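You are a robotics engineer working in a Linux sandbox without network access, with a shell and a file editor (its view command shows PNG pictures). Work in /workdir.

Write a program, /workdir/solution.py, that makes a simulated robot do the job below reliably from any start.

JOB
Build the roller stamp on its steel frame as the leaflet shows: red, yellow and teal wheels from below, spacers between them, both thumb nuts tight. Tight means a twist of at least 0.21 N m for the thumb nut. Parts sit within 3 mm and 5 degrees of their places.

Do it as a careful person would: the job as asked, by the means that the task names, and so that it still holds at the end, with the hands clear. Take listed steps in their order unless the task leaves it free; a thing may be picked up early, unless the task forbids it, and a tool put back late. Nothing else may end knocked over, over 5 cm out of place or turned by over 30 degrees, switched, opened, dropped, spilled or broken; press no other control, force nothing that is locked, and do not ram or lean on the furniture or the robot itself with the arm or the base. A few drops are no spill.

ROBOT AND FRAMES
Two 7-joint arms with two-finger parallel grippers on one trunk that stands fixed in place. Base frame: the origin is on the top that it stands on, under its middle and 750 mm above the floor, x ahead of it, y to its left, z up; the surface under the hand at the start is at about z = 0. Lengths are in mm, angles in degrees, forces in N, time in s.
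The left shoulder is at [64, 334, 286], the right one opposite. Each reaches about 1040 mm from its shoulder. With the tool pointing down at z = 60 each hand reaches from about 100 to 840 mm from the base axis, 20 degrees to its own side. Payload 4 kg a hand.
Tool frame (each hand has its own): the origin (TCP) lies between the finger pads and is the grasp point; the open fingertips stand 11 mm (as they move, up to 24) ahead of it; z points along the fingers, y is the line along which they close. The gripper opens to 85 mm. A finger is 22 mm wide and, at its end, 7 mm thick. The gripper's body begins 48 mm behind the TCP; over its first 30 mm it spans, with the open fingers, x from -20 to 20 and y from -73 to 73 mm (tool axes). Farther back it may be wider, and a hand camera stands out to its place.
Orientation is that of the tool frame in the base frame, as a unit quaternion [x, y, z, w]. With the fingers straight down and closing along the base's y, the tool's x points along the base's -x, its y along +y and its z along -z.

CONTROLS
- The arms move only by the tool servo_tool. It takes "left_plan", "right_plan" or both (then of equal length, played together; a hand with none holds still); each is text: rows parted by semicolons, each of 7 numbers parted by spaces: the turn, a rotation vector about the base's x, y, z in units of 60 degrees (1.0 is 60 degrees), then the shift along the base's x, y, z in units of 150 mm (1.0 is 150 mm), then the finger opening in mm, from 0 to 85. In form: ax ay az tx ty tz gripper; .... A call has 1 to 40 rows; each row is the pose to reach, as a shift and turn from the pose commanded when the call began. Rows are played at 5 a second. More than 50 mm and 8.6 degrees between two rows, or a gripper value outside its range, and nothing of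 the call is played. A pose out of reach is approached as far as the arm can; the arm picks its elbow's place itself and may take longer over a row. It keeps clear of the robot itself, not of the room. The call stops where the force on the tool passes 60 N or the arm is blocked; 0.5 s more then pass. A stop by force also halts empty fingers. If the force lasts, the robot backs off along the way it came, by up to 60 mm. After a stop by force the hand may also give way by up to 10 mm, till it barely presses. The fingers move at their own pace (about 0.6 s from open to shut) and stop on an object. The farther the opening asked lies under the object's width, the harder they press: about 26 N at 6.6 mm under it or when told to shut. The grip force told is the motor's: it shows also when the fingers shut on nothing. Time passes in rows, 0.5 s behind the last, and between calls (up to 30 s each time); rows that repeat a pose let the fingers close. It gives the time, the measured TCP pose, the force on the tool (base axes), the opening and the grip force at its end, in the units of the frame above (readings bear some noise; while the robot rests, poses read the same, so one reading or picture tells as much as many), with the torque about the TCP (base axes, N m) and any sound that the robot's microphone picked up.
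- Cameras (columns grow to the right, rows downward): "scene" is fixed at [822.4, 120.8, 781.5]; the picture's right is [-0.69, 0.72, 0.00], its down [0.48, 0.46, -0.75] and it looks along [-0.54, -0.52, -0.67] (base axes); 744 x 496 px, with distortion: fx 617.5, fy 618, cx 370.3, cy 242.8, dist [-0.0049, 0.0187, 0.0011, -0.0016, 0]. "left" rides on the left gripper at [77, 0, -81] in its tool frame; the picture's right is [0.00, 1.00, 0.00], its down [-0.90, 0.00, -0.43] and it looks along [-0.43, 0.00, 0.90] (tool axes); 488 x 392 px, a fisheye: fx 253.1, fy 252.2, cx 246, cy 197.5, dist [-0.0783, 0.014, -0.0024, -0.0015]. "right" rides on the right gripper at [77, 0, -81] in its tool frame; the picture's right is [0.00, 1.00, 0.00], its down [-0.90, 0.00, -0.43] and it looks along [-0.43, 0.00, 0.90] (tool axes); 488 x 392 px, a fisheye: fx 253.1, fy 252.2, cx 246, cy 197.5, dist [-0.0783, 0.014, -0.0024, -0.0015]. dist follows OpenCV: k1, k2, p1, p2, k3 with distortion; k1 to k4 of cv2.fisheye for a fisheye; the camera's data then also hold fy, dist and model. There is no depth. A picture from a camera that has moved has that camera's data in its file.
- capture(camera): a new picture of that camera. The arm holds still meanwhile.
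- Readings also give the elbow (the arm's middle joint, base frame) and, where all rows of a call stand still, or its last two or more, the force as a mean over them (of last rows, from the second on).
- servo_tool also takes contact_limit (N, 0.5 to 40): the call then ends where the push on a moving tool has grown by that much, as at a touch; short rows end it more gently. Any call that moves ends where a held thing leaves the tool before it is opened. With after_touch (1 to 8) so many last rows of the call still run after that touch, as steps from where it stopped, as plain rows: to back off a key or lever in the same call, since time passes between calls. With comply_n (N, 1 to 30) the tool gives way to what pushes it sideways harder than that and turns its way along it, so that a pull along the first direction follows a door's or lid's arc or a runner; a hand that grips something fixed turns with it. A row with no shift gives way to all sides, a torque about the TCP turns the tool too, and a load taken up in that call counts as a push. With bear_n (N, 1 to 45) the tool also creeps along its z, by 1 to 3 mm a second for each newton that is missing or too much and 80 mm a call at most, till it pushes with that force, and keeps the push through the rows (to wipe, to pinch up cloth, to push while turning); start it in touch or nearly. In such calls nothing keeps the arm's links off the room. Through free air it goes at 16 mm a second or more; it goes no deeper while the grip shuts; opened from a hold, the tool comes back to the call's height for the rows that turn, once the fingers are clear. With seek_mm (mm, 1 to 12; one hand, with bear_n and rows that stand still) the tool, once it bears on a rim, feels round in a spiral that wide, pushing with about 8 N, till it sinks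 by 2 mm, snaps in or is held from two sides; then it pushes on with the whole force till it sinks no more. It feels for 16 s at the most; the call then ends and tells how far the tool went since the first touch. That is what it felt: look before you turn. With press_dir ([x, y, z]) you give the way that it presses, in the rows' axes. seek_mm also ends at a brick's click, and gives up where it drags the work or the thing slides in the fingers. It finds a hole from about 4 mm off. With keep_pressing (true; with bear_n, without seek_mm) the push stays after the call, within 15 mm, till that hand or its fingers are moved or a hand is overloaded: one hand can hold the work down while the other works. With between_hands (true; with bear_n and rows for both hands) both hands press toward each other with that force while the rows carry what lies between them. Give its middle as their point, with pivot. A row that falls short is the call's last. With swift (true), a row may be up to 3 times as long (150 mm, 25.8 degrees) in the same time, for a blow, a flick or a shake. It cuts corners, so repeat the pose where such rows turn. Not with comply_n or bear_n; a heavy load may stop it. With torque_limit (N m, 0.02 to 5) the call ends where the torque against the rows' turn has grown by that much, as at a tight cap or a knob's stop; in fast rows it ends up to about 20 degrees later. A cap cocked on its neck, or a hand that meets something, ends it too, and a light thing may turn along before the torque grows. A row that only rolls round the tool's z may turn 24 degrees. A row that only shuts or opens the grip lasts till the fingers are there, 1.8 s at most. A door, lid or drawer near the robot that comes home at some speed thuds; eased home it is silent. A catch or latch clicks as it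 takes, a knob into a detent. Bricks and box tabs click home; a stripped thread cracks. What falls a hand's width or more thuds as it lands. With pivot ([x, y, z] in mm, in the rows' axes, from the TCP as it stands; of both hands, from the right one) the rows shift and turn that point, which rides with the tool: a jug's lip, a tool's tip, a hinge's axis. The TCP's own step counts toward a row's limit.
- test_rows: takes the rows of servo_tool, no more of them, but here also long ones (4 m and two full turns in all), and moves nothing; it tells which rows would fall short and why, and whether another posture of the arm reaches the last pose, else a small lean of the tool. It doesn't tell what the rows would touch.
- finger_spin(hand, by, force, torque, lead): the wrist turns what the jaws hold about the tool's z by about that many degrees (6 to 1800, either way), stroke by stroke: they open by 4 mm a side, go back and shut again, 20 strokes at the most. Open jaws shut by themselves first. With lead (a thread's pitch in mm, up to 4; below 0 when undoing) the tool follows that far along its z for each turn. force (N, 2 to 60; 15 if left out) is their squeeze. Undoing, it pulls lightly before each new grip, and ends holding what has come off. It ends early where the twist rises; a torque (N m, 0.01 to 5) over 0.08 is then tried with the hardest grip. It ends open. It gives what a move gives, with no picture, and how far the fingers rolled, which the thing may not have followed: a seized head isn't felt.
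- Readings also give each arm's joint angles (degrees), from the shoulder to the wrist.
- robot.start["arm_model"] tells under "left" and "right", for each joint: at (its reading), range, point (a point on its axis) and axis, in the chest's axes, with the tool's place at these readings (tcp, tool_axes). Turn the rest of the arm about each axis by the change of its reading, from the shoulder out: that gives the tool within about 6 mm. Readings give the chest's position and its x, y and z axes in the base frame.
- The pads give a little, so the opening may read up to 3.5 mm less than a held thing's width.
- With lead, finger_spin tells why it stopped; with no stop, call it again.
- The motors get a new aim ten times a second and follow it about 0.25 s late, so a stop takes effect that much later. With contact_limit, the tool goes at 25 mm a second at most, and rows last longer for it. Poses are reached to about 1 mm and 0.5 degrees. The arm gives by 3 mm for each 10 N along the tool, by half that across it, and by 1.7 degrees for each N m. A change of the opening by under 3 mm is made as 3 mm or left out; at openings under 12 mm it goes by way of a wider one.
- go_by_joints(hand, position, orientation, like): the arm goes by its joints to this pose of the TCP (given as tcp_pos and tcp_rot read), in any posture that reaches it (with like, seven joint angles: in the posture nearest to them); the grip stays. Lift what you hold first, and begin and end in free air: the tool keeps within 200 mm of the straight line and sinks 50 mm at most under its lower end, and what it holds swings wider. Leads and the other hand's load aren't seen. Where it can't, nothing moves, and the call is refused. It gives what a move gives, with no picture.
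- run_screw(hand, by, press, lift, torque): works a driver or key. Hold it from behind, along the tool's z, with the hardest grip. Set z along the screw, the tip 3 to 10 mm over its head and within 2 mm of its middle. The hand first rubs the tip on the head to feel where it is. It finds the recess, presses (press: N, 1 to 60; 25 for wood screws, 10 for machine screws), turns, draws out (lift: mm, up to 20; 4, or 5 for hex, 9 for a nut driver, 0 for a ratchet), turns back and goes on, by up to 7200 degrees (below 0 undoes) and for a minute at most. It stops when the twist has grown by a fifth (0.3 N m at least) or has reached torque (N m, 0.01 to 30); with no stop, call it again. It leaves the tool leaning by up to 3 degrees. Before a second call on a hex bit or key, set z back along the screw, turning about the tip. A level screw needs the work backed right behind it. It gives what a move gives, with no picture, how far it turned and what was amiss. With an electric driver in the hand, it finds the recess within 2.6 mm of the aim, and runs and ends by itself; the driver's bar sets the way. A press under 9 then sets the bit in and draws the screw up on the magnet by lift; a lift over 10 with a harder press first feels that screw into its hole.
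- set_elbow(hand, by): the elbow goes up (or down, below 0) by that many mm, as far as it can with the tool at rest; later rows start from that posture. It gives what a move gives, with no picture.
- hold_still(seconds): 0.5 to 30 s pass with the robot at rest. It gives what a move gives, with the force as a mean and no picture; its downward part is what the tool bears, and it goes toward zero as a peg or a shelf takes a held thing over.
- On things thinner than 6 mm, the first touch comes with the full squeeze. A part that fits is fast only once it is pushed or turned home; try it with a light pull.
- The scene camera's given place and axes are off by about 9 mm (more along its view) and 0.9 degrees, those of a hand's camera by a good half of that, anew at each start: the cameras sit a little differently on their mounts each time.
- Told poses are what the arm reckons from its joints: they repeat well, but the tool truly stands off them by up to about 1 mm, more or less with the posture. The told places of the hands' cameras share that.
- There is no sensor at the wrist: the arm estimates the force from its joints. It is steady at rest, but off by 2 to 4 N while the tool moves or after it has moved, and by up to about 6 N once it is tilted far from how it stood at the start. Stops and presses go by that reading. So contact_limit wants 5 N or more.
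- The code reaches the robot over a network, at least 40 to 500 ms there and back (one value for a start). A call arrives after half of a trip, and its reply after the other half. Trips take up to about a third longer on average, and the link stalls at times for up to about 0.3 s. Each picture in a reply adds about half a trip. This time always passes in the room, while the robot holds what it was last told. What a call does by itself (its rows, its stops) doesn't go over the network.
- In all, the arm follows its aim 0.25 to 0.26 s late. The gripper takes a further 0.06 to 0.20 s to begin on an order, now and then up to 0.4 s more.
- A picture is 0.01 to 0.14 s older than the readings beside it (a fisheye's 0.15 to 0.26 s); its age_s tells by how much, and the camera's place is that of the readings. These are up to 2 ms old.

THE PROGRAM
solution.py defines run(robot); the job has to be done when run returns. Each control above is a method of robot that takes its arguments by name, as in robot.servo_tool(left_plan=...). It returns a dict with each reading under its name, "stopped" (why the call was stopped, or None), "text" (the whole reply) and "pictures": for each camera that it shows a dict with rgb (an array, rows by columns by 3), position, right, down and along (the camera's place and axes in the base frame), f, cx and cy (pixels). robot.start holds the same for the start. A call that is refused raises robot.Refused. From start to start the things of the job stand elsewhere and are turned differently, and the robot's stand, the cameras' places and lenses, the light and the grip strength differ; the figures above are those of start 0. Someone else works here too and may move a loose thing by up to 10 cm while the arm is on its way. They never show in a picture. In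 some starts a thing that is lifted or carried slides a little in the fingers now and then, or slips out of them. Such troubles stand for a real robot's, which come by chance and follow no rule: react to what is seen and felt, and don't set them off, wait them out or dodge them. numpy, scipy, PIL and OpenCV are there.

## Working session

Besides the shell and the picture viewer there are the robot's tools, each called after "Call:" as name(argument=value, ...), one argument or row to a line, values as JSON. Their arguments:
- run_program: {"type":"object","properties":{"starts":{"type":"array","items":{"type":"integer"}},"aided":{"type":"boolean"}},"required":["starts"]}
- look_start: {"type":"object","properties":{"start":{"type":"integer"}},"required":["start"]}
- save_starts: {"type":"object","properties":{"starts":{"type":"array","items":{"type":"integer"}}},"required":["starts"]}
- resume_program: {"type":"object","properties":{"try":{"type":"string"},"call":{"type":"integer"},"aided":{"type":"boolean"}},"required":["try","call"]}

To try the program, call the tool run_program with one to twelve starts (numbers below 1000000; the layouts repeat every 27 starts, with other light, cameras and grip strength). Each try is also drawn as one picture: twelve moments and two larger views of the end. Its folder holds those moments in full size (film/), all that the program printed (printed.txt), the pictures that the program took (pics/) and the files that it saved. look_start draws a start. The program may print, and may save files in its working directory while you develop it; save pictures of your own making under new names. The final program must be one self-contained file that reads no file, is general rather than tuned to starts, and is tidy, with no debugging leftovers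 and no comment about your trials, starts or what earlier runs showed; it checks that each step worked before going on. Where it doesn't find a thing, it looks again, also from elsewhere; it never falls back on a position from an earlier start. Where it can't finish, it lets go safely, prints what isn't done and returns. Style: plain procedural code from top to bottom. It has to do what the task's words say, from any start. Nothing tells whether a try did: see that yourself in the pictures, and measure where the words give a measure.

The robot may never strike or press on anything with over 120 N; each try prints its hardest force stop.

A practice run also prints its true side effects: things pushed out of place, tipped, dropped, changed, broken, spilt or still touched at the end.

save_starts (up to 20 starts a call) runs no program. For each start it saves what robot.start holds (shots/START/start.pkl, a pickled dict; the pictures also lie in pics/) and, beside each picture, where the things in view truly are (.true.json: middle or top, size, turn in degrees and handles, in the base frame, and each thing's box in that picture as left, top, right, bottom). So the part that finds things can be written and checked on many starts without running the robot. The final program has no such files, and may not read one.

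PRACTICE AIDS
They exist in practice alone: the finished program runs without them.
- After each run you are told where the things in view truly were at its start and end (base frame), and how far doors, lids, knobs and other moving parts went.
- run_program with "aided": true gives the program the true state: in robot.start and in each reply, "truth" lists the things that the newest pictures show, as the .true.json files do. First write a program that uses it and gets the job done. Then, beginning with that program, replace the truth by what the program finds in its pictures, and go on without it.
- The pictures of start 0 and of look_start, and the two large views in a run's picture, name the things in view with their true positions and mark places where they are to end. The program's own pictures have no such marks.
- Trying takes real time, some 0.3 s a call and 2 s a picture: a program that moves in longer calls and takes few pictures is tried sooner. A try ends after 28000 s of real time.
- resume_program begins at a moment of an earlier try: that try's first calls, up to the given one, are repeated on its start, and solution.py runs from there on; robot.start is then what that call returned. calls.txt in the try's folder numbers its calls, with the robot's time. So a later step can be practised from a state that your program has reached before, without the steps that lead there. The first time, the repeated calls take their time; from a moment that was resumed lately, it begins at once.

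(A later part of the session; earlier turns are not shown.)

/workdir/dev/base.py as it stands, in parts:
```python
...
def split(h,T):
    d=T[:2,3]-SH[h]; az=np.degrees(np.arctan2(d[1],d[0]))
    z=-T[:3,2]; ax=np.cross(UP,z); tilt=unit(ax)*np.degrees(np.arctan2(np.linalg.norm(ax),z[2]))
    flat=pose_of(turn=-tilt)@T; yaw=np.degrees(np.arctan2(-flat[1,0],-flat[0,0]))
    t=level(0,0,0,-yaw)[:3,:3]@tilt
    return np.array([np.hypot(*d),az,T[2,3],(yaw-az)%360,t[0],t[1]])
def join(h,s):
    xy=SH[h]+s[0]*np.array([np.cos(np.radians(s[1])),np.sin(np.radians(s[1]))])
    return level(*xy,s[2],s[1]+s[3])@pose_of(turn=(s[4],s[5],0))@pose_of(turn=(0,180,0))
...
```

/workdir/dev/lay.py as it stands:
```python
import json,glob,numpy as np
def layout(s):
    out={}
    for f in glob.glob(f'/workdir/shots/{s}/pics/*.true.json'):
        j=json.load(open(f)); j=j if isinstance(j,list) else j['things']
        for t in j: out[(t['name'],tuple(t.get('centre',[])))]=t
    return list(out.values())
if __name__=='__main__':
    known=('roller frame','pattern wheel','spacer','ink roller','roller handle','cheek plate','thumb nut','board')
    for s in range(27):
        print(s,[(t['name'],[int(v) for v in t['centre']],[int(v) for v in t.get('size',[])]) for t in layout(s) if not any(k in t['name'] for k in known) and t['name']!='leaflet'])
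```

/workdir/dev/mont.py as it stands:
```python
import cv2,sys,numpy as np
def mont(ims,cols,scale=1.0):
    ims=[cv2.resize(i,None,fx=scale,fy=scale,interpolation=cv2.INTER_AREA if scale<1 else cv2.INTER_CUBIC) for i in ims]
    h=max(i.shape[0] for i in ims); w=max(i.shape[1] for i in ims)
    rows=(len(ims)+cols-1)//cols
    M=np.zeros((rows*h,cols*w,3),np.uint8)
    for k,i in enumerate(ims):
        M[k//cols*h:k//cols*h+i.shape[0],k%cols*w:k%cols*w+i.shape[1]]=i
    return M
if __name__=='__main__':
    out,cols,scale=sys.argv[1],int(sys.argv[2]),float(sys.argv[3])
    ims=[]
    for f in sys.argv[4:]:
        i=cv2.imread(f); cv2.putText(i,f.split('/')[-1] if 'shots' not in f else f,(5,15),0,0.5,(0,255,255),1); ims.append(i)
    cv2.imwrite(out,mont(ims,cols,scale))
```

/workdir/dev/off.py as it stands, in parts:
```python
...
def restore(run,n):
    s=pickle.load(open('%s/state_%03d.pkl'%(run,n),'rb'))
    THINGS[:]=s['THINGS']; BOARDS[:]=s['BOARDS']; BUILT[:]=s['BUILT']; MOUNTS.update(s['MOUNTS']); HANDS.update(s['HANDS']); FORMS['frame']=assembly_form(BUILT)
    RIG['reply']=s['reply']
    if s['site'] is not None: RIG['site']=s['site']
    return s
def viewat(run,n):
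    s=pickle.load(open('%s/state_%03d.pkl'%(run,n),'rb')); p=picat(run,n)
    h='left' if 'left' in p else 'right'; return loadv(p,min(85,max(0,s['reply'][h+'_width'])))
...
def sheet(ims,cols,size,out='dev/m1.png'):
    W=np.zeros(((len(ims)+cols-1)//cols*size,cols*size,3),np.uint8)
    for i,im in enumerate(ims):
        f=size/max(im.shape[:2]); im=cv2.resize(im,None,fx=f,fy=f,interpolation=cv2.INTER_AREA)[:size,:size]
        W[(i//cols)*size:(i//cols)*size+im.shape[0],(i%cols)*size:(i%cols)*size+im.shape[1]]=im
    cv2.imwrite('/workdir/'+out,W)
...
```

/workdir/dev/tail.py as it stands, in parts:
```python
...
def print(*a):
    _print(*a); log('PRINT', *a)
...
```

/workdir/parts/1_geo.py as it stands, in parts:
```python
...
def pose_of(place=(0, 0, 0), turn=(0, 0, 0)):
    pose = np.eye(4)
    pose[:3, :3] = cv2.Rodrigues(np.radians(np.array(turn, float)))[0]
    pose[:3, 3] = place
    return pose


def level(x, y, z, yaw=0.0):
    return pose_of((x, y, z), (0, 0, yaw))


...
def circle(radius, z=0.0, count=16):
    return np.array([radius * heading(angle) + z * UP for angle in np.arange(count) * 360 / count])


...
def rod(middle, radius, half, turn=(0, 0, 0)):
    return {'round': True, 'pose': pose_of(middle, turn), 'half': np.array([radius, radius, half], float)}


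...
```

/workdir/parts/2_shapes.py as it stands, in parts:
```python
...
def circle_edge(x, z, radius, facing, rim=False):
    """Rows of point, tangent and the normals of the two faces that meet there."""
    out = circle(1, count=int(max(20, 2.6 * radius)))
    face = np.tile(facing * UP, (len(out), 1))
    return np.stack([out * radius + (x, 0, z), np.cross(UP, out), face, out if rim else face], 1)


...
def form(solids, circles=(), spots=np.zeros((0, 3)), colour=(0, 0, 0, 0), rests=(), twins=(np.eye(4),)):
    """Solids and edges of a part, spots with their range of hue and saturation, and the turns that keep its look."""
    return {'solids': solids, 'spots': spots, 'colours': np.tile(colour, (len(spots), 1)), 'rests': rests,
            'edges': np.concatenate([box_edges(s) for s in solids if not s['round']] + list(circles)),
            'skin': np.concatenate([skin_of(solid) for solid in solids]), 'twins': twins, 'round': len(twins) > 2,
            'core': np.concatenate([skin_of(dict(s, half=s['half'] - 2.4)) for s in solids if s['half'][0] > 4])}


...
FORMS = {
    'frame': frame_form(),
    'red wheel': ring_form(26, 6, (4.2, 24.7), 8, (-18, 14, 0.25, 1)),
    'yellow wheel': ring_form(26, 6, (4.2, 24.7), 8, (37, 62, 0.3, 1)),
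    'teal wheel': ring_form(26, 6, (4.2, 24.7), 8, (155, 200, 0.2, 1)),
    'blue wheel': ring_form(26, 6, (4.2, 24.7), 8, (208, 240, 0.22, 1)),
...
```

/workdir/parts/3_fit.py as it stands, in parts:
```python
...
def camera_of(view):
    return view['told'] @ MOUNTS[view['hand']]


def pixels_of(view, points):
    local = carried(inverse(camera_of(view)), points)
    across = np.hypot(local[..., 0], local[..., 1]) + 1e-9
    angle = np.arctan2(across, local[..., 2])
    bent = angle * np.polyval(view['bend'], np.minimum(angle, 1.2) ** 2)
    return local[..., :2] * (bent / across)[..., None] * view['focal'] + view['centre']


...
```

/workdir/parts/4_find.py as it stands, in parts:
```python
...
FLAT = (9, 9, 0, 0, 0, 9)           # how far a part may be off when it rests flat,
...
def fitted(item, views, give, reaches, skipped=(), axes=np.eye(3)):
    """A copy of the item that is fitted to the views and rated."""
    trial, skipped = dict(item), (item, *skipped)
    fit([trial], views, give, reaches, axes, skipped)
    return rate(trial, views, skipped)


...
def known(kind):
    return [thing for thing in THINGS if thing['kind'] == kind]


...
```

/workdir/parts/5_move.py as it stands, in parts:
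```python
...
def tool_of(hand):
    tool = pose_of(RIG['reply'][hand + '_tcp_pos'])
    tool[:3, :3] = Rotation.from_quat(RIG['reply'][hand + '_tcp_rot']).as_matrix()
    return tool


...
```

View /workdir/runs/027_start27/film.png

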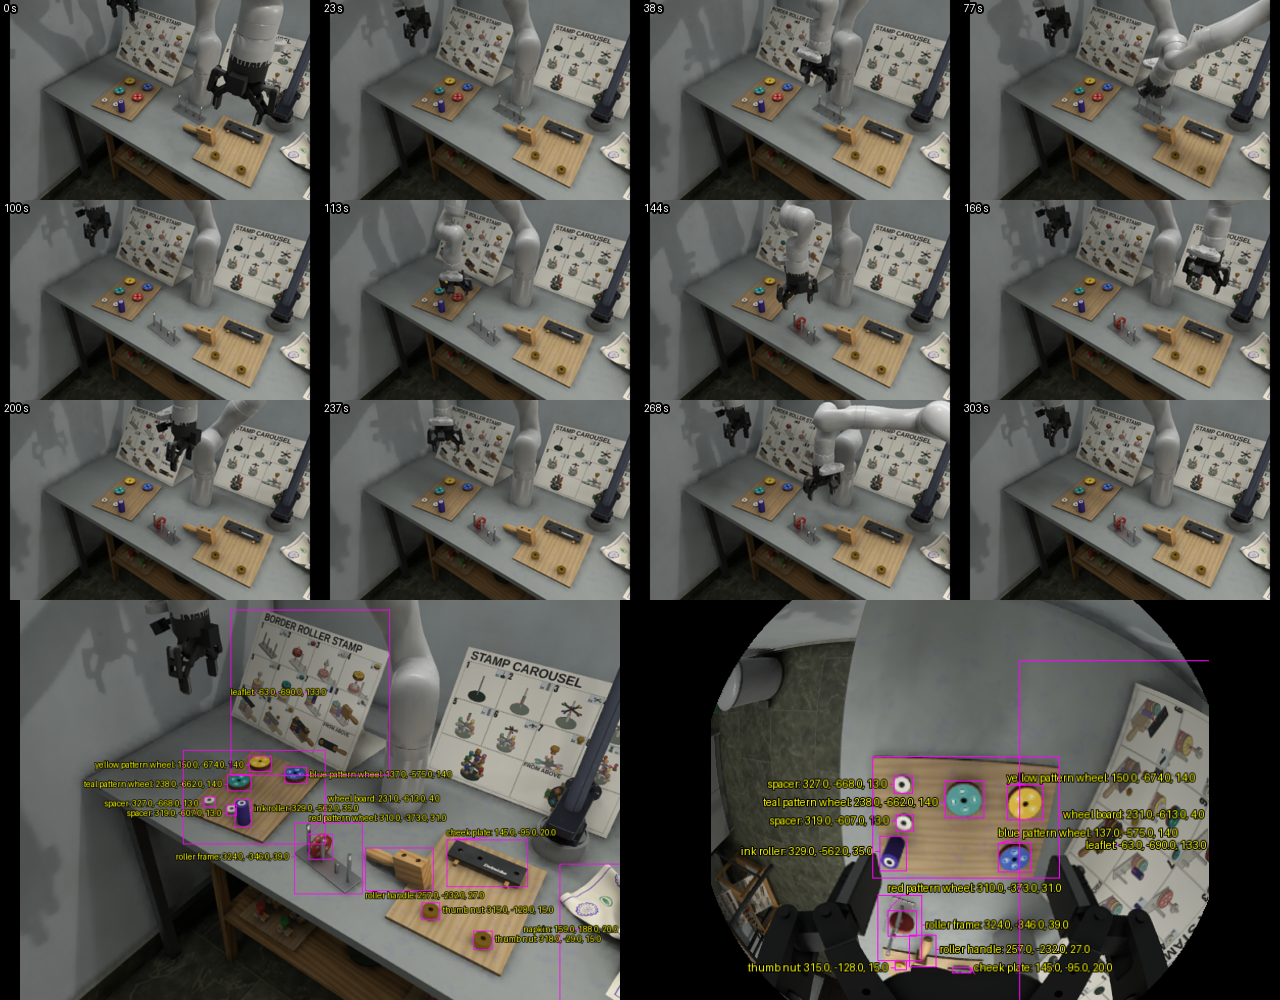

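```bash
cd /workdir && sed -n 283,291p runs/027_start49/calls.txt; dev/lg 027_start45 325 640 170 | grep -v "firm\|grip True"
```

```text
283 440.8 s capture
284 442.9 s servo_tool
285 443.9 s servo_tool
286 445.0 s servo_tool
287 446.0 s servo_tool
288 448.1 s servo_tool
289 449.1 s servo_tool
290 450.4 s servo_tool
291 452.4 s servo_tool
 327 501 took True 48.0 [0.4 1.3 0.3]
 331 506 follow True 2 frame [322.3 -340.3 -0. ] yaw 89.2 q 0.81 m 0.67 n 444 ERR [-1.7 2.7 -0. ] dyaw 0.2
 338 517 worked 2 -0.8
 338 517 thread True [322.9 -339.8 61.7] seat [322.3 -340.3 62.5]
 342 520 follow False 2 frame [322.3 -340.3 -0. ] yaw 89.2 q 0.81 m 0.67 n 444 ERR [-1.7 2.7 -0. ] dyaw 0.2
 342 520 PRINT Trying again: the cheek plate is not to be seen on its post
 342 520 AROUND [323. -336. 117.]
 352 542 missing []
 352 542 ==== WORK add_part (('thumb nut', 58.0, 80, 78),)
 352 542 TAKE thumb nut right cost 0.00 grip 0.00 w 29 pick [35. 333. 57. -0. 19. 290.] place [10. 267. 122. 0. 27. 101.] at [323. -284. 80.]
 357 548 follow True 1 thumb nut [333.4 -139.1 15. ] yaw 105.0 q 0.76 m 0.75 n 80 ERR [-1.6 -0.1 0. ]
 362 554 follow True 1 thumb nut [333.2 -139.1 15. ] yaw 105.0 q 0.64 m 0.62 n 81 ERR [-1.8 -0.1 0. ]
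 366 556 . right {} [333.3, -139.1, 122.3] F [-1.5, 0.4, -2.6] w 0.0 stopped in row 6 (right hand): the held thing left the tool; the commanded pose is now the 
 366 558 PRINT Trying again: a part slipped out of the fingers
 367 559 AROUND [333. -139. 122.]
 375 577 missing []
 375 577 TAKE thumb nut right cost 0.00 grip 0.00 w 29 pick [45. 322. 57. 0. 18. 180.] place [10. 267. 122. 0. 27. 101.] at [323. -284. 80.]
 380 583 follow True 1 thumb nut [288.2 -102.8 15. ] yaw -135.0 q 0.55 m 0.53 n 79 ERR [-1.8 -0.8 -0. ] tilt 0/180
 385 590 follow True 1 thumb nut [288.1 -103.2 15. ] yaw -135.0 q 0.46 m 0.45 n 81 ERR [-1.9 -1.2 0. ] tilt 0/180
 389 595 took True 27.5 [0. -1. 0.1]
 393 599 follow True 2 frame [322.1 -342.2 -0. ] yaw 89.3 q 0.64 m 0.53 n 453 ERR [-1.9 0.8 -0. ] dyaw 0.3
 398 605 worked 0 0.1
 398 605 thread True [322.8 -284.4 80.1] seat [322.9 -284.3 80. ]
 402 607 follow True 2 frame [322.2 -341.9 -0. ] yaw 89.4 q 0.70 m 0.59 n 421 ERR [-1.8 0.1 -0. ] dyaw 0.4
 402 607 follow False 2 thumb nut [322.9 -284.3 80. ] yaw 89.3 q 0.46 m 0.48 n 53 ERR [-2.1 -0.3 7. ] tilt 0/180
 402 607 PRINT Trying again: the thumb nut is not to be seen on its post
 402 607 AROUND [323. -284. 118.]
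 404 610 . go_by_joints right {'position': [250.0, -730.0, 260.0], 'orientation': [0.766044443118978, -0.6427876096865394, -4.690669376351366e-17, -3.9359389436709925e-17
 412 631 missing []
 412 631 PRINT Trying again: no hand can take the thumb nut
 412 631 AROUND [322. -241. 154.]
 420 650 missing []
 420 650 ==== WORK add_part (('thumb nut', -54.0, 80, 78),)
 420 650 TAKE thumb nut right cost 0.00 grip 0.00 w 29 pick [47. 370. 57. -0. 24. 287.] place [-14. 270. 122. -0. 27. 76.] at [322. -396. 80.]
 425 654 follow True 1 thumb nut [315.3 -61.3 15. ] yaw 120.0 q 0.74 m 0.72 n 79 ERR [-0.7 -0.3 0. ]
 430 660 follow True 1 thumb nut [315.4 -61.5 15. ] yaw 120.0 q 0.63 m 0.61 n 81 ERR [-0.6 -0.5 -0. ]
 437 668 took True 28.0 [0.9 0.1 0.5]
 442 676 follow True 2 frame [321.9 -341.8 -0. ] yaw 89.1 q 0.68 m 0.56 n 600 ERR [-2.1 0.2 -0. ] dyaw 0.1
 447 683 worked 0 0.6
 447 683 thread True [321.1 -396.4 80.6] seat [321.1 -395.8 80. ]
 451 685 follow True 2 frame [322. -341.5 -0. ] yaw 89.2 q 0.84 m 0.70 n 353 ERR [-2. 0.5 -0. ] dyaw 0.2
 451 685 follow True 2 thumb nut [321.2 -395.5 79.9] yaw 89.1 q 0.63 m 0.57 n 162 ERR [-1.8 0.5 -0.1]
 451 685 ==== WORK tighten_nuts ()
 453 688 . go_by_joints right {'position': [250.0, -730.0, 260.0], 'orientation': [0.766044443118978, -0.6427876096865394, -4.690669376351366e-17, -3.9359389436709925e-17
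 458 700 follow True 1 frame [322.9 -338.1 -0. ] yaw 89.1 q 0.64 m 0.53 n 481 ERR [-1.1 3.9 -0. ] dyaw 0.1
 461 702 follow True 1 frame [322.3 -337.7 -0. ] yaw 89.2 q 0.62 m 0.52 n 480 ERR [-1.7 4.3 -0. ] dyaw 0.2
 469 719 follow False 1 frame [322.3 -337.7 -0. ] yaw 89.2 q 0.62 m 0.52 n 480 ERR [-1.7 4.3 -0. ] dyaw 0.2
 469 719 PRINT Trying again: the stamp is not where it was
 471 722 AROUND [325. -196. 38.]
 474 729 . go_by_joints right {'position': [250.0, -730.0, 260.0], 'orientation': [0.766044443118978, -0.6427876096865394, -4.690669376351366e-17, -3.9359389436709925e-17
 482 754 missing []
 488 766 follow True 1 frame [322.8 -338.2 -0. ] yaw 89.3 q 0.64 m 0.53 n 481 ERR [-1.2 3.8 -0. ] dyaw 0.3
 493 770 follow True 1 frame [322.7 -339.3 -0. ] yaw 89.6 q 0.67 m 0.56 n 480 ERR [-1.3 2.7 -0. ] dyaw 0.6
 502 788 follow True 1 frame [321.9 -342.2 -0. ] yaw 89.0 q 0.48 m 0.40 n 460 ERR [-2.1 -0.2 -0. ]
 502 788 nut 58.0 [323. -284. 73.2] post [322.9 -284.2] ERR [-2. -0. 0.2] tilt 0/180
 509 795 . finger_spin right {'by': 1800, 'lead': 1.25, 'torque': 0.4} [323.1, -284.8, 93.0] F [0.2, 1.5, 0.4] w 42.0 fingers rolled: 1030.0 | strokes: 6
 516 875 follow True 2 frame [321.6 -342.1 -0. ] yaw 89.3 q 0.53 m 0.44 n 1083 ERR [-1.4 0.9 -0. ] dyaw 0.3
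 516 875 nut 58.0 [321.2 -284.4 69.5] post [322.3 -284.1] ERR [-1.8 0.6 -3.5] tilt 0/180
 523 882 . finger_spin right {'by': 1800, 'lead': 1.25, 'torque': 0.4} [322.1, -285.4, 92.9] F [0.6, 2.6, -0.1] w 42.0 fingers rolled: 1030.0 | strokes: 6
 530 962 follow True 2 frame [321.3 -341.9 -0. ] yaw 89.6 q 0.51 m 0.43 n 1101 ERR [-1.7 1.1 -0. ] dyaw -0.4
 530 962 nut 58.0 [320.4 -284.5 70.8] post [321.8 -283.9] ERR [-2.6 0.5 -2.2] tilt 0/180
 538 970 . finger_spin right {'by': 1800, 'lead': 1.25, 'torque': 0.4} [321.3, -285.7, 92.6] F [-1.3, 1.4, -0.1] w 42.0 fingers rolled: 1030.0 | strokes: 6
 545 1049 follow True 2 frame [320.8 -341.9 -0. ] yaw 89.6 q 0.50 m 0.41 n 1102 ERR [-1.2 1.1 -0. ] dyaw -0.4
 545 1049 PRINT Trying again: a thumb nut is not to be seen on its post
 547 1053 AROUND [323. -198. 38.]
 555 1070 missing []
 561 1082 follow True 1 frame [320.9 -338.1 -0. ] yaw 89.4 q 0.60 m 0.50 n 487 ERR [-1.1 4.9 -0. ] dyaw -0.6
 564 1085 follow True 1 frame [320.3 -338.6 -0. ] yaw 89.5 q 0.61 m 0.51 n 484 ERR [-1.7 4.4 -0. ] dyaw -0.5
 573 1104 follow True 1 frame [320. -341.2 -0. ] yaw 89.6 q 0.42 m 0.35 n 476 ERR [-2. 1.8 -0. ] dyaw -0.4
 573 1104 PRINT Trying again: a thumb nut is not to be seen on its post
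 575 1108 AROUND [321. -197. 38.]
 583 1124 missing []
 589 1137 follow True 1 frame [321. -338.4 -0. ] yaw 90.0 q 0.63 m 0.53 n 487 ERR [-1. 4.6 -0. ] dyaw -0.0
 594 1142 follow True 1 frame [320.5 -338.8 -0. ] yaw 89.9 q 0.64 m 0.54 n 487 ERR [-1.5 4.2 -0. ] dyaw -0.1
 603 1161 follow True 1 frame [319.9 -342.2 -0. ] yaw 89.8 q 0.49 m 0.41 n 470 ERR [-2.1 0.8 -0. ] dyaw -0.2
 603 1161 nut 58.0 [320. -284.6 69.8] post [320.1 -284.2] ERR [-3. 1.4 -3.2] tilt 0/180
 610 1168 . finger_spin right {'by': 1800, 'lead': 1.25, 'torque': 0.4} [320.3, -284.8, 91.6] F [-0.5, 2.1, -0.2] w 42.0 fingers rolled: 1030.0 | strokes: 6
 617 1248 follow True 2 frame [320.6 -342.3 -0. ] yaw 90.2 q 0.54 m 0.45 n 1103 ERR [-1.4 0.7 -0. ] dyaw 0.2
 617 1248 nut 58.0 [320.4 -284.5 73.6] post [320.4 -284.3] ERR [-1.6 0.5 0.6] tilt 0/180
 625 1256 . finger_spin right {'by': 1800, 'lead': 1.25, 'torque': 0.4} [320.1, -285.5, 93.3] F [-0.2, 2.8, -0.4] w 42.0 fingers rolled: 1030.0 | strokes: 6
 632 1336 follow True 2 frame [319.8 -342.3 -0. ] yaw 90.2 q 0.50 m 0.42 n 1088 ERR [-2.2 0.7 -0. ] dyaw 0.2
 632 1336 PRINT Trying again: a thumb nut is not to be seen on its post
 634 1340 AROUND [321. -197. 38.]
```

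```bash
cd /workdir && cat > dev/crop.py <<'E'
exec(open('/workdir/dev/off.py').read())
# dev/crop.py size cols RUN:n:kind|x,y,z[:radius] ... raw crops around a thing
size,cols=int(sys.argv[1]),int(sys.argv[2]); ims=[]
for a in sys.argv[3:]:
    p=a.split(':'); run='runs/'+p[0]; n=int(p[1]); s=restore(run,n); v=viewat(run,n)
    if ',' in p[2]: c=np.array(p[2].split(','),float)
    else:
        ts=[t for t in s['reply'].get('truth',[]) if p[2] in t['name']]; tool=tool_of(v['hand'])
        c=np.array(min(ts,key=lambda t:np.linalg.norm(np.array(t['centre'])-tool[:3,3]))['centre'])
    r=float(p[3]) if len(p)>3 else 25
    px=pixels_of(v,c[None])[0]; R=r*253/np.linalg.norm(c-camera_of(v)[:3,3])
    f=size/(2*R); M=np.array([[f,0,size/2-f*px[0]],[0,f,size/2-f*px[1]]])
    ims.append(cv2.warpAffine(v['rgb'][:,:,::-1].copy(),M,(size,size),flags=cv2.INTER_CUBIC))
sheet(ims,cols,size)
E
grep capture runs/027_start45/calls.txt | awk '$1>350 && $1<455{printf "%s ",$1}'; python3 dev/crop.py 250 4 027_start45:357:nut 027_start45:362:nut 027_start45:380:nut 027_start45:385:nut 027_start45:391:nut 027_start45:400:nut 027_start45:402:nut 027_start45:451:nut
```

```text
352 357 362 365 371 373 375 380 385 388 391 393 400 402 408 410 412 416 418 420 425 430 436 440 442 449 451 
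```

View /workdir/dev/m1.png

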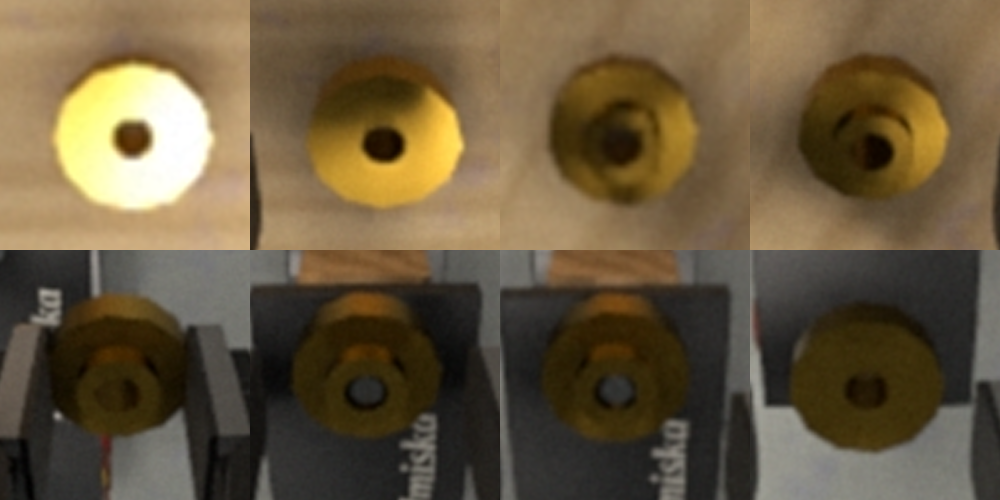

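```bash
cd /workdir && for r in $(ls runs | grep ^027); do echo -n "${r#027_start}: "; awk '/WORK tighten/{f=1} f&&/follow/&&/ frame /{for(i=1;i<=NF;i++)if($i=="q")printf "%s%s ",($4=="True"?"":"F"),$(i+1)}' runs/$r/log.txt | cut -c1-150; echo; done; dev/lg 027_start31 385 535 150 | grep -v "firm\|grip True" | sed 's/{[^}]*}//'
```

```text
27: 
31: 0.69 0.65 0.64 0.55 0.52 0.58 0.74 0.61 0.61 0.64 F0.64 0.65 0.70 0.70 0.66 0.63 0.74 F0.74 0.66 0.70 0.67 0.57 0.63 0.66 0.57 0.54 0.64 0.73 0.62 0.6

37: 0.70 0.69 0.55 0.53 0.52 0.56 0.69 0.55 0.56 0.56 0.58 0.62 0.70 0.69 

45: 0.64 0.62 F0.62 0.62 0.64 0.67 0.48 0.53 0.51 0.50 0.59 0.60 0.61 0.42 0.65 0.63 0.64 0.49 0.54 0.50 0.57 0.62 0.59 0.52 0.52 0.66 0.70 0.71 0.45 0.50

46: 0.72 0.70 0.51 0.50 0.49 0.53 0.76 0.51 0.53 0.62 0.54 0.56 0.74 0.64 

47: 0.77 0.78 0.59 0.56 0.56 0.60 0.66 0.77 0.64 0.63 0.62 0.61 0.59 0.66 0.74 0.61 

48: 0.73 0.75 0.56 0.53 0.57 0.60 0.76 0.65 0.62 0.69 0.56 0.57 0.78 0.79 

49: 
50: 0.70 0.71 0.57 0.55 0.54 0.66 0.70 0.60 0.57 0.61 0.54 0.55 0.80 0.79 

51: 0.70 0.74 0.56 0.54 0.57 0.67 0.82 0.65 0.64 0.65 0.60 0.69 0.78 0.78 

52: 0.72 0.70 0.57 0.50 0.54 0.54 0.60 0.58 0.58 0.53 0.56 0.59 0.53 0.56 0.62 0.62 

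53: 0.79 0.76 0.63 0.63 0.63 0.68 0.78 0.69 0.69 0.67 0.64 0.64 0.79 0.73 

 392 544 . finger_spin right  [324.0, -317.7, 96.4] F [-0.3, -0.8, -0.3] w 43.2 fingers rolled: 1030.0 | stro
 399 624 follow True 2 frame [325.4 -375.7 0. ] yaw 90.9 q 0.55 m 0.46 n 954 ERR [0.4 0.3 0. ] dyaw -0.1
 399 624 nut 58.0 [324.4 -317.7 76.4] post [324.5 -317.7] ERR [0.4 0.3 0.4]
 404 630 . finger_spin right  [324.1, -318.0, 92.9] F [1.5, 0.3, 0.2] w 43.2 fingers rolled: 1030.0 | strokes
 411 710 follow True 2 frame [325.6 -375.8 0. ] yaw 91.0 q 0.52 m 0.43 n 960 ERR [-0.4 -0.8 0. ]
 411 710 nut 58.0 [324.5 -317.6 73.3] post [324.5 -317.8] ERR [-0.5 0.4 0.3]
 418 718 . finger_spin right  [324.4, -317.1, 91.9] F [1.3, 1.4, -0.4] w 42.8 the twist at the wrist rose to 
 422 739 follow True 2 frame [324.7 -375.9 0. ] yaw 90.8 q 0.58 m 0.49 n 1288 ERR [-0.3 -0.9 0. ] dyaw -0.2
 422 739 nut 58.0 [324. -317.6 72.8] post [324. -317.9] ERR [-0. -0.6 0.8]
 425 746 follow True 1 frame [325.3 -374.7 0. ] yaw 90.9 q 0.74 m 0.62 n 331 ERR [0.3 0.3 0. ] dyaw -0.1
 425 746 nut -54.0 [326. -428.8 80.3] post [326.1 -428.7] ERR [0. 0.2 0.3]
 430 752 . finger_spin right  [325.6, -429.0, 96.4] F [1.1, -1.3, -0.6] w 45.2 fingers rolled: 1030.0 | strok
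 437 833 follow True 2 frame [325.6 -374.8 0. ] yaw 91.0 q 0.61 m 0.51 n 998 ERR [0.6 0.2 0. ]
 437 833 nut -54.0 [326.3 -429. 76.4] post [326.5 -428.8] ERR [0.3 -0. 0.4]
 445 842 . finger_spin right  [326.3, -429.2, 93.1] F [1.1, -1.0, 0.0] w 44.0 fingers rolled: 1030.0 | stroke
 452 923 follow True 2 frame [325.8 -374.9 0. ] yaw 91.1 q 0.61 m 0.51 n 988 ERR [-0.2 0.1 0. ] dyaw 0.1
 452 923 nut -54.0 [326.6 -429.1 72.9] post [326.8 -428.9] ERR [-0.4 -0.1 -0.1]
 457 929 . finger_spin right  [325.8, -428.8, 91.6] F [-0.1, -1.7, -0.5] w 42.0 it turns too hard, or the str
 463 958 follow True 2 frame [325.1 -375.2 0. ] yaw 90.8 q 0.64 m 0.53 n 720 ERR [0.1 -0.2 0. ] dyaw -0.2
 463 958 nut -54.0 [325.8 -429. 72.5] post [325.9 -429.2] ERR [-0.2 0. 0.5]
 467 963 . finger_spin right  [324.4, -431.5, 92.3] F [-0.5, 0.7, -0.8] w 43.2 the twist at the wrist rose to
 471 1006 follow False 2 frame [325.1 -375.2 0. ] yaw 90.8 q 0.64 m 0.53 n 720 ERR [3.1 -1.2 0. ] dyaw 1.8
 471 1006 PRINT Trying again: the stamp is not where it was
 473 1010 AROUND [323. -230. 38.]
 483 1033 missing []
 490 1047 follow True 1 frame [322.8 -371.6 0. ] yaw 89.4 q 0.70 m 0.58 n 473 ERR [0.8 2.4 0. ] dyaw 0.4
 495 1052 follow True 1 frame [322.4 -371.1 0. ] yaw 89.4 q 0.70 m 0.58 n 474 ERR [0.4 2.9 0. ] dyaw 0.4
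 504 1070 follow True 1 frame [322.1 -374.6 0. ] yaw 88.9 q 0.66 m 0.55 n 362 ERR [0.1 -0.6 0. ] dyaw -0.1
 504 1070 nut 58.0 [323.3 -316.4 72.9] post [323.2 -316.6] ERR [0.3 -0.4 0.9]
 512 1078 . finger_spin right  [322.6, -317.0, 92.4] F [-0.2, -1.3, -1.4] w 42.0 the twist at the wrist rose 
 516 1093 follow True 2 frame [319.3 -373.8 0. ] yaw 87.8 q 0.63 m 0.53 n 592 ERR [-0.7 0.2 0. ] dyaw -0.2
 516 1093 nut 58.0 [321.7 -315.7 73. ] post [321.5 -315.9] ERR [-0.3 0.3 1. ]
 519 1096 follow True 1 frame [319.7 -373.4 0. ] yaw 88.1 q 0.74 m 0.61 n 345 ERR [-0.3 0.6 0. ] dyaw 0.1
 519 1096 nut -54.0 [317.6 -427.4 72.7] post [317.9 -427.3] ERR [-0.4 0.6 0.7]
 525 1103 . finger_spin right  [316.6, -430.0, 91.8] F [1.1, -0.7, -0.9] w 43.6 the twist at the wrist rose t
 529 1148 follow False 2 frame [319.7 -373.4 0. ] yaw 88.1 q 0.74 m 0.61 n 345 ERR [3.7 -0.4 0. ] dyaw 2.1
 529 1148 PRINT Trying again: the stamp is not where it was
 531 1152 AROUND [324. -228. 37.]
```

```bash
cd /workdir && for r in $(ls runs | grep ^027); do echo "== $r"; grep "finger_spin" runs/$r/log.txt | grep -v "rolled: 1030" | sed -e 's/  */ /g; s/ Q \[[^]]*\]//; s/{[^}]*}//; s/ . finger_spin right//; s/the twist at the wrist rose to the torque asked for/TQ/; s/fingers rolled//' | cut -c1-200 | head -12; done; grep "finger_spin" runs/027_start31/log.txt | sed -n 6p | cut -c150-500
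```

```text
== 027_start27
== 027_start31
 418 718  [324.4, -317.1, 91.9] F [1.3, 1.4, -0.4] w 42.8 TQ : 167.0 | strokes: 3
 457 929  [325.8, -428.8, 91.6] F [-0.1, -1.7, -0.5] w 42.0 it turns too hard, or the strokes slip, at about 0.27 N m : 165.0 | strokes: 3
 467 963  [324.4, -431.5, 92.3] F [-0.5, 0.7, -0.8] w 43.2 TQ : 310.0 | strokes: 5
 512 1078  [322.6, -317.0, 92.4] F [-0.2, -1.3, -1.4] w 42.0 TQ : 1.0 | strokes: 2
 525 1103  [316.6, -430.0, 91.8] F [1.1, -0.7, -0.9] w 43.6 TQ : 310.0 | strokes: 5
 570 1220  [317.4, -314.6, 94.2] F [0.4, -1.2, 0.1] w 44.0 TQ : 343.0 | strokes: 5
 598 1308  [305.6, -428.0, 92.2] F [0.6, -0.2, 0.4] w 42.0 TQ : 311.0 | strokes: 6
 627 1400  [314.5, -314.4, 93.4] F [0.1, -0.3, -1.5] w 43.6 TQ : 325.0 | strokes: 5
 654 1483  [298.6, -426.1, 92.5] F [0.5, 0.8, -2.1] w 44.8 : 559.0 | strokes: 9
 667 1572  [297.6, -424.6, 93.7] F [0.7, 0.8, -1.5] w 42.4 : 670.0 | strokes: 8
 682 1663  [296.0, -423.8, 93.6] F [1.1, -0.5, 0.1] w 42.4 : 670.0 | strokes: 8
 696 1753  [297.0, -423.7, 91.7] F [2.0, -1.0, 0.0] w 42.4 TQ : 2.0 | strokes: 2
== 027_start37
 425 809  [321.8, -303.2, 92.0] F [-0.2, -0.2, 0.6] w 42.0 TQ : 161.0 | strokes: 3
 469 1027  [324.9, -416.2, 89.8] F [-0.7, 0.9, -0.5] w 42.0 TQ : 204.0 | strokes: 3
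 481 1062  [321.8, -302.9, 92.1] F [-0.6, -0.2, -0.6] w 42.0 TQ : 1.0 | strokes: 2
 506 1110  [325.6, -414.7, 91.9] F [0.1, 0.1, 0.2] w 45.2 TQ : 11.0 | strokes: 2
== 027_start45
== 027_start46
 435 746  [325.0, -287.4, 93.4] F [0.9, -0.7, -0.3] w 41.9 TQ : 160.0 | strokes: 3
 480 956  [325.0, -399.8, 93.3] F [1.0, -0.5, -1.4] w 41.9 TQ : 194.0 | strokes: 3
 496 997  [323.1, -287.3, 92.5] F [1.9, -0.1, -1.3] w 44.2 TQ : 54.0 | strokes: 2
 525 1049  [323.8, -400.0, 92.1] F [0.5, 0.3, -1.3] w 45.1 TQ : 31.0 | strokes: 2
== 027_start47
 409 783  [324.9, -297.1, 90.1] F [1.1, 1.3, -1.8] w 44.9 it turns too hard, or the strokes slip, at about 0.29 N m : 140.0 | strokes: 3
 421 818  [324.7, -297.5, 92.0] F [1.3, 0.4, -1.6] w 43.9 TQ : 11.0 | strokes: 2
 464 1025  [322.9, -409.1, 91.8] F [1.0, 1.8, -2.4] w 42.8 it turns too hard, or the strokes slip, at about 0.22 N m : 132.0 | strokes: 3
 478 1061  [320.4, -407.8, 93.5] F [0.4, 3.2, -2.6] w 44.5 TQ : 319.0 | strokes: 5
 493 1120  [322.8, -296.8, 93.2] F [-0.1, 2.2, -2.7] w 45.2 TQ : 323.0 | strokes: 4
 522 1196  [314.5, -408.2, 94.3] F [1.2, -0.1, -2.2] w 44.5 TQ : 363.0 | strokes: 5
== 027_start48
 507 1037  [325.7, -289.4, 93.3] F [1.0, 1.4, -2.0] w 42.0 TQ head pan, tilt: [-40.6, 58.2] | : 161.0 | strokes: 3
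 547 1254  [324.2, -401.5, 92.7] F [0.1, 1.8, -1.5] w 41.5 TQ head pan, tilt: [-40.6, 58.2] | : 164.0 | strokes: 3
 563 1296  [326.7, -290.3, 92.2] F [0.8, -0.2, -0.1] w 43.9 TQ head pan, tilt: [-40.6, 58.2] | : 1.0 | strokes: 2
 590 1344  [325.1, -401.4, 92.1] F [1.6, 1.1, -1.0] w 44.9 TQ head pan, tilt: [-40.6, 58.2] | : 29.0 | strokes: 2
== 027_start49
== 027_start50
 453 828  [328.1, -295.8, 90.3] F [0.3, 0.8, -0.8] w 41.5 TQ : 186.0 | strokes: 3
 494 1042  [325.2, -407.9, 90.0] F [-0.6, 1.4, -1.5] w 45.0 TQ : 235.0 | strokes: 3
 510 1083  [327.9, -295.9, 92.1] F [0.5, 0.5, 0.5] w 44.0 TQ : 11.0 | strokes: 2
 535 1135  [322.9, -406.7, 92.0] F [0.4, 0.2, -0.4] w 43.1 TQ : 1.0 | strokes: 2
== 027_start51
 409 778  [324.6, -293.8, 92.2] F [-1.7, 1.0, -2.4] w 44.9 TQ : 211.0 | strokes: 3
 447 991  [324.7, -406.1, 92.1] F [-1.1, -0.4, -1.6] w 42.0 TQ : 211.0 | strokes: 3
 461 1029  [323.6, -292.4, 91.5] F [-0.4, 0.0, -2.0] w 44.9 TQ : 29.0 | strokes: 2
 488 1075  [324.1, -404.7, 92.0] F [-1.0, -0.2, -2.4] w 44.9 TQ : 11.0 | strokes: 2
== 027_start52
 522 950  [330.5, -288.3, 93.4] F [1.8, 0.1, 0.7] w 44.9 TQ : 186.0 | strokes: 3
 566 1168  [330.6, -400.2, 93.3] F [0.6, -0.2, 0.6] w 41.9 TQ : 179.0 | strokes: 3
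 581 1206  [328.0, -399.6, 92.7] F [0.1, 0.2, 0.0] w 43.9 TQ : 11.0 | strokes: 2
 596 1235  [329.2, -288.3, 92.9] F [-0.1, 1.3, 2.4] w 44.9 TQ : 22.0 | strokes: 2
 625 1290  [325.9, -399.3, 93.0] F [0.2, 1.0, -0.1] w 43.9 TQ : 12.0 | strokes: 2
== 027_start53
 519 1085  [324.6, -291.5, 93.1] F [0.8, -0.9, 1.6] w 42.0 TQ : 161.0 | strokes: 3
 559 1310  [322.8, -403.7, 92.1] F [0.9, -0.9, 0.6] w 42.3 TQ : 204.0 | strokes: 3
 575 1354  [324.4, -292.0, 91.6] F [-0.9, -1.4, 2.7] w 43.1 TQ : 2.0 | strokes: 2
 601 1420  [323.3, -403.2, 92.6] F [0.8, -0.7, 2.0] w 45.1 TQ : 31.0 | strokes: 2
 31, -31] it turns too hard, or the strokes slip, at about 0.27 N m fingers rolled: 165.0 | strokes: 3
```

```bash
cd /workdir && sed -n 407,409p runs/027_start51/calls.txt; sed -n 407,409p runs/027_start47/calls.txt; cat > solution.py <<'E'
import numpy as np
def run(robot):
    out=open('log.txt','w')
    def yaw(tag, r):
        c=robot.capture(camera='right'); T=c['truth']
        p=np.array(r['right_tcp_pos'])
        n=min([t for t in T if 'nut' in t['name']],key=lambda t:np.linalg.norm(np.array(t['centre'])-p))
        f=[t for t in T if 'cheek' in t['name'] or 'frame' in t['name']]
        extra=[l for l in r['text'].split('\n') if not l.startswith(('left_','right_','chest','time_s','left joints','right joints','stopped'))]
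        print(tag,'nut',n['yaw'],n['centre'],'frame',[(t['yaw']) for t in f],'M',r['right_moment'][2],'ff',r['right_finger_force'],'w',r['right_width'],'q7',r['right_joint angles'][6],(r['stopped'] or '')[:70],extra,file=out,flush=True)
    r=robot.start; yaw('start',r)
    def rows(angles,w): return ';'.join('0 0 %.4f 0 0 0 %s'%(a/60,w) for a in angles)
    q0=r['right_joint angles'][6]
    def back(r):
        d=r['right_joint angles'][6]-q0
        n=int(abs(d)/20)+1
        return robot.servo_tool(right_plan=rows([0]+list(np.linspace(0,-d,n+1)[1:]),47)) if abs(d)>40 else r
    for tq in (0.05,0.05,0.1,0.15,0.21,0.21,0.3,0.3,0.4,0.4,0.6,0.6,1.0):
        r=robot.finger_spin(hand='right',by=400 if tq<0.1 else 90,lead=1.25,torque=tq); yaw('tq %.2f'%tq,r)
E
```

```text
407 777.2 s servo_tool
408 778.4 s servo_tool
409 797.6 s finger_spin
407 782.3 s servo_tool
408 783.4 s servo_tool
409 801.9 s finger_spin
```

Call:
resume_program(
  try="027_start47",
  call=408,
  aided=true,
)

```text
start 47: the program ran to its end; ended at 941 s after 27 calls; force stops 0; side effects: roller handle is still touched; picture: runs/028_start47/film.png
truly, at the start (base frame, mm): roller frame middle [204.0, -368.0, 39.0], turned 96.0 degrees; red pattern wheel middle [197.0, -578.0, 14.0], turned -8.0 degrees; yellow pattern wheel middle [138.0, -701.0, 14.0], turned 10.0 degrees; teal pattern wheel middle [208.0, -677.0, 14.0], turned 17.0 degrees; spacer middle [298.0, -685.0, 13.0], turned -83.0 degrees; spacer middle [296.0, -641.0, 13.0], turned 58.0 degrees; ink roller middle [283.0, -556.0, 35.0], turned -83.0 degrees; roller handle middle [239.0, -116.0, 35.0], turned 102.0 degrees; cheek plate middle [156.0, -133.0, 20.0], turned 102.0 degrees; thumb nut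 middle [328.0, -136.0, 15.0], turned -78.0 degrees; thumb nut middle [325.0, -46.0, 15.0], turned 168.0 degrees; wheel board middle [203.0, -627.0, 4.0], turned 97.0 degrees; blue pattern wheel middle [110.0, -588.0, 14.0], turned 17.0 degrees; leaflet middle [-112.0, -695.0, 133.0], turned 75.0 degrees; handle board middle [234.0, -116.0, 9.0], turned 102.0 degrees
truly, at the end (base frame, mm): roller frame middle [319.0, -355.0, 39.0], turned 87.0 degrees; red pattern wheel middle [316.0, -409.0, 11.0], turned 123.0 degrees; yellow pattern wheel middle [316.0, -409.0, 32.0], turned -68.0 degrees; teal pattern wheel middle [316.0, -409.0, 53.0], turned 104.0 degrees; spacer middle [316.0, -409.0, 42.0], turned 153.0 degrees; spacer middle [316.0, -409.0, 21.0], turned -150.0 degrees; ink roller middle [319.0, -368.0, 32.0], turned 33.0 degrees; roller handle middle [322.0, -274.0, 32.0], turned 87.0 degrees; cheek plate middle [319.0, -355.0, 63.0], turned 87.0 degrees; thumb nut middle [322.0, -297.0, 72.0], turned -21.0 degrees; thumb nut middle [316.0, -408.0, 80.0], turned -44.0 degrees; handle board middle [234.0, -116.0, 9.0], turned 102.0 degrees; wheel board middle [203.0, -627.0, 4.0], turned 97.0 degrees; blue pattern wheel middle [110.0, -588.0, 14.0], turned 17.0 degrees; napkin middle [159.0, 188.0, 20.0], its own corners [[187.0, 268.0, 0.0], [286.0, 162.0, 0.0], [122.0, 57.0, 0.0], [19.0, 144.0, 0.0]], 36% lying open
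```

```bash
cd /workdir; cat runs/028_start47/log.txt
```

```text
start nut -175.0 [324.0, -298.0, 73.0] frame [90.0, 90.0] M 0.13 ff 0.0 w 48.0 q7 118.4  []
tq 0.05 nut 49.0 [325.0, -297.0, 72.0] frame [90.0, 90.0] M 0.03 ff 0.1 w 45.6 q7 59.6 the twist at the wrist rose to the torque asked for ['fingers rolled: 123.0', 'strokes: 3']
tq 0.05 nut 44.0 [325.0, -297.0, 72.0] frame [90.0, 90.0] M 0.13 ff 0.1 w 42.8 q7 58.7 the twist at the wrist rose to the torque asked for ['fingers rolled: 1.0', 'strokes: 2']
tq 0.10 nut 42.0 [325.0, -297.0, 72.0] frame [90.0, 90.0] M 0.13 ff 0.1 w 42.0 q7 57.8 the twist at the wrist rose to the torque asked for ['fingers rolled: 1.0', 'strokes: 2']
tq 0.15 nut 39.0 [325.0, -297.0, 72.0] frame [90.0, 90.0] M 0.1 ff 0.1 w 42.0 q7 55.0 the twist at the wrist rose to the torque asked for ['fingers rolled: 2.0', 'strokes: 2']
tq 0.21 nut 31.0 [325.0, -297.0, 72.0] frame [90.0, 90.0] M 0.03 ff 0.0 w 42.0 q7 48.1 the twist at the wrist rose to the torque asked for ['fingers rolled: 1.0', 'strokes: 2']
tq 0.21 nut 26.0 [325.0, -297.0, 72.0] frame [90.0, 90.0] M -0.04 ff 0.1 w 42.0 q7 43.9 the twist at the wrist rose to the torque asked for ['fingers rolled: 2.0', 'strokes: 2']
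tq 0.30 nut 13.0 [325.0, -297.0, 72.0] frame [90.0, 90.0] M 0.09 ff 0.1 w 42.0 q7 34.0 the twist at the wrist rose to the torque asked for ['fingers rolled: 2.0', 'strokes: 2']
tq 0.30 nut 9.0 [325.0, -297.0, 72.0] frame [90.0, 90.0] M 0.07 ff 0.1 w 42.0 q7 30.4 the twist at the wrist rose to the torque asked for ['fingers rolled: 1.0', 'strokes: 2']
tq 0.40 nut -2.0 [324.0, -297.0, 72.0] frame [90.0, 89.0] M 0.18 ff 0.0 w 42.0 q7 21.4 the twist at the wrist rose to the torque asked for ['fingers rolled: 1.0', 'strokes: 2']
tq 0.40 nut -10.0 [324.0, -297.0, 72.0] frame [89.0, 89.0] M 0.17 ff 0.0 w 42.0 q7 14.3 the twist at the wrist rose to the torque asked for ['fingers rolled: 2.0', 'strokes: 2']
tq 0.60 nut -16.0 [324.0, -297.0, 72.0] frame [89.0, 89.0] M 0.19 ff 0.1 w 41.6 q7 -59.3  ['fingers rolled: 90.0', 'strokes: 2']
tq 0.60 nut -19.0 [323.0, -297.0, 72.0] frame [88.0, 88.0] M 0.14 ff 0.1 w 42.8 q7 -130.0  ['fingers rolled: 90.0', 'strokes: 2']
tq 1.00 nut -21.0 [322.0, -297.0, 72.0] frame [87.0, 87.0] M 0.08 ff 0.0 w 43.9 q7 -152.0  ['fingers rolled: 90.0', 'strokes: 2']
```

```bash
cd /workdir && cat > dev/t14.py <<'E'
exec(open('/workdir/dev/off.py').read())
run='runs/027_start45'; restore(run,385); views=[viewat(run,n) for n in (371,373,375,380,385)]
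nut=min(known('thumb nut'),key=lambda t:np.linalg.norm(t['pose'][:2,3]-(288,-103)))
def mk(R,h,rc):
    solids=[rod((0,0,7-h/2),R,h/2),rod((0,0,-h/2),rc,7-h/2)]
    c=[circle_edge(0,7,R,1,True),circle_edge(0,7-h,R,-1,True),circle_edge(0,-7,rc,-1,True),circle_edge(0,7-h,rc+.05,-1),circle_edge(0,7,3.9,1),circle_edge(0,-7,3.9,-1)]
    return form(solids,c,circle(11.5,7-h),(33,70,.2,1))
for h in (8,9,10,11):
  for rc in (6.5,7,7.5,8,8.5,9):
    FORMS['thumb nut']=mk(14.7,h,rc)
    t=fitted(dict(nut,pose=level(*nut['pose'][:3,3])@pose_of(turn=(180,0,0))),views,FLAT,(3,2,1.3),(nut,))
    print(h,rc,'%.2f'%t['match'],end=' | ')
  print()
E
python3 dev/t14.py; python3 dev/crop.py 333 3 027_start45:371:289,-102,15 027_start45:373:289,-102,15 027_start45:375:289,-102,15 027_start45:408:324,-284,73 027_start45:410:324,-284,73 027_start45:412:324,-284,73
```

```text
8 6.5 0.50 | 8 7 0.52 | 8 7.5 0.55 | 8 8 0.56 | 8 8.5 0.52 | 8 9 0.49 | 
9 6.5 0.53 | 9 7 0.55 | 9 7.5 0.57 | 9 8 0.59 | 9 8.5 0.55 | 9 9 0.52 | 
10 6.5 0.53 | 10 7 0.53 | 10 7.5 0.55 | 10 8 0.57 | 10 8.5 0.55 | 10 9 0.52 | 
11 6.5 0.49 | 11 7 0.50 | 11 7.5 0.50 | 11 8 0.52 | 11 8.5 0.51 | 11 9 0.49 | 
```

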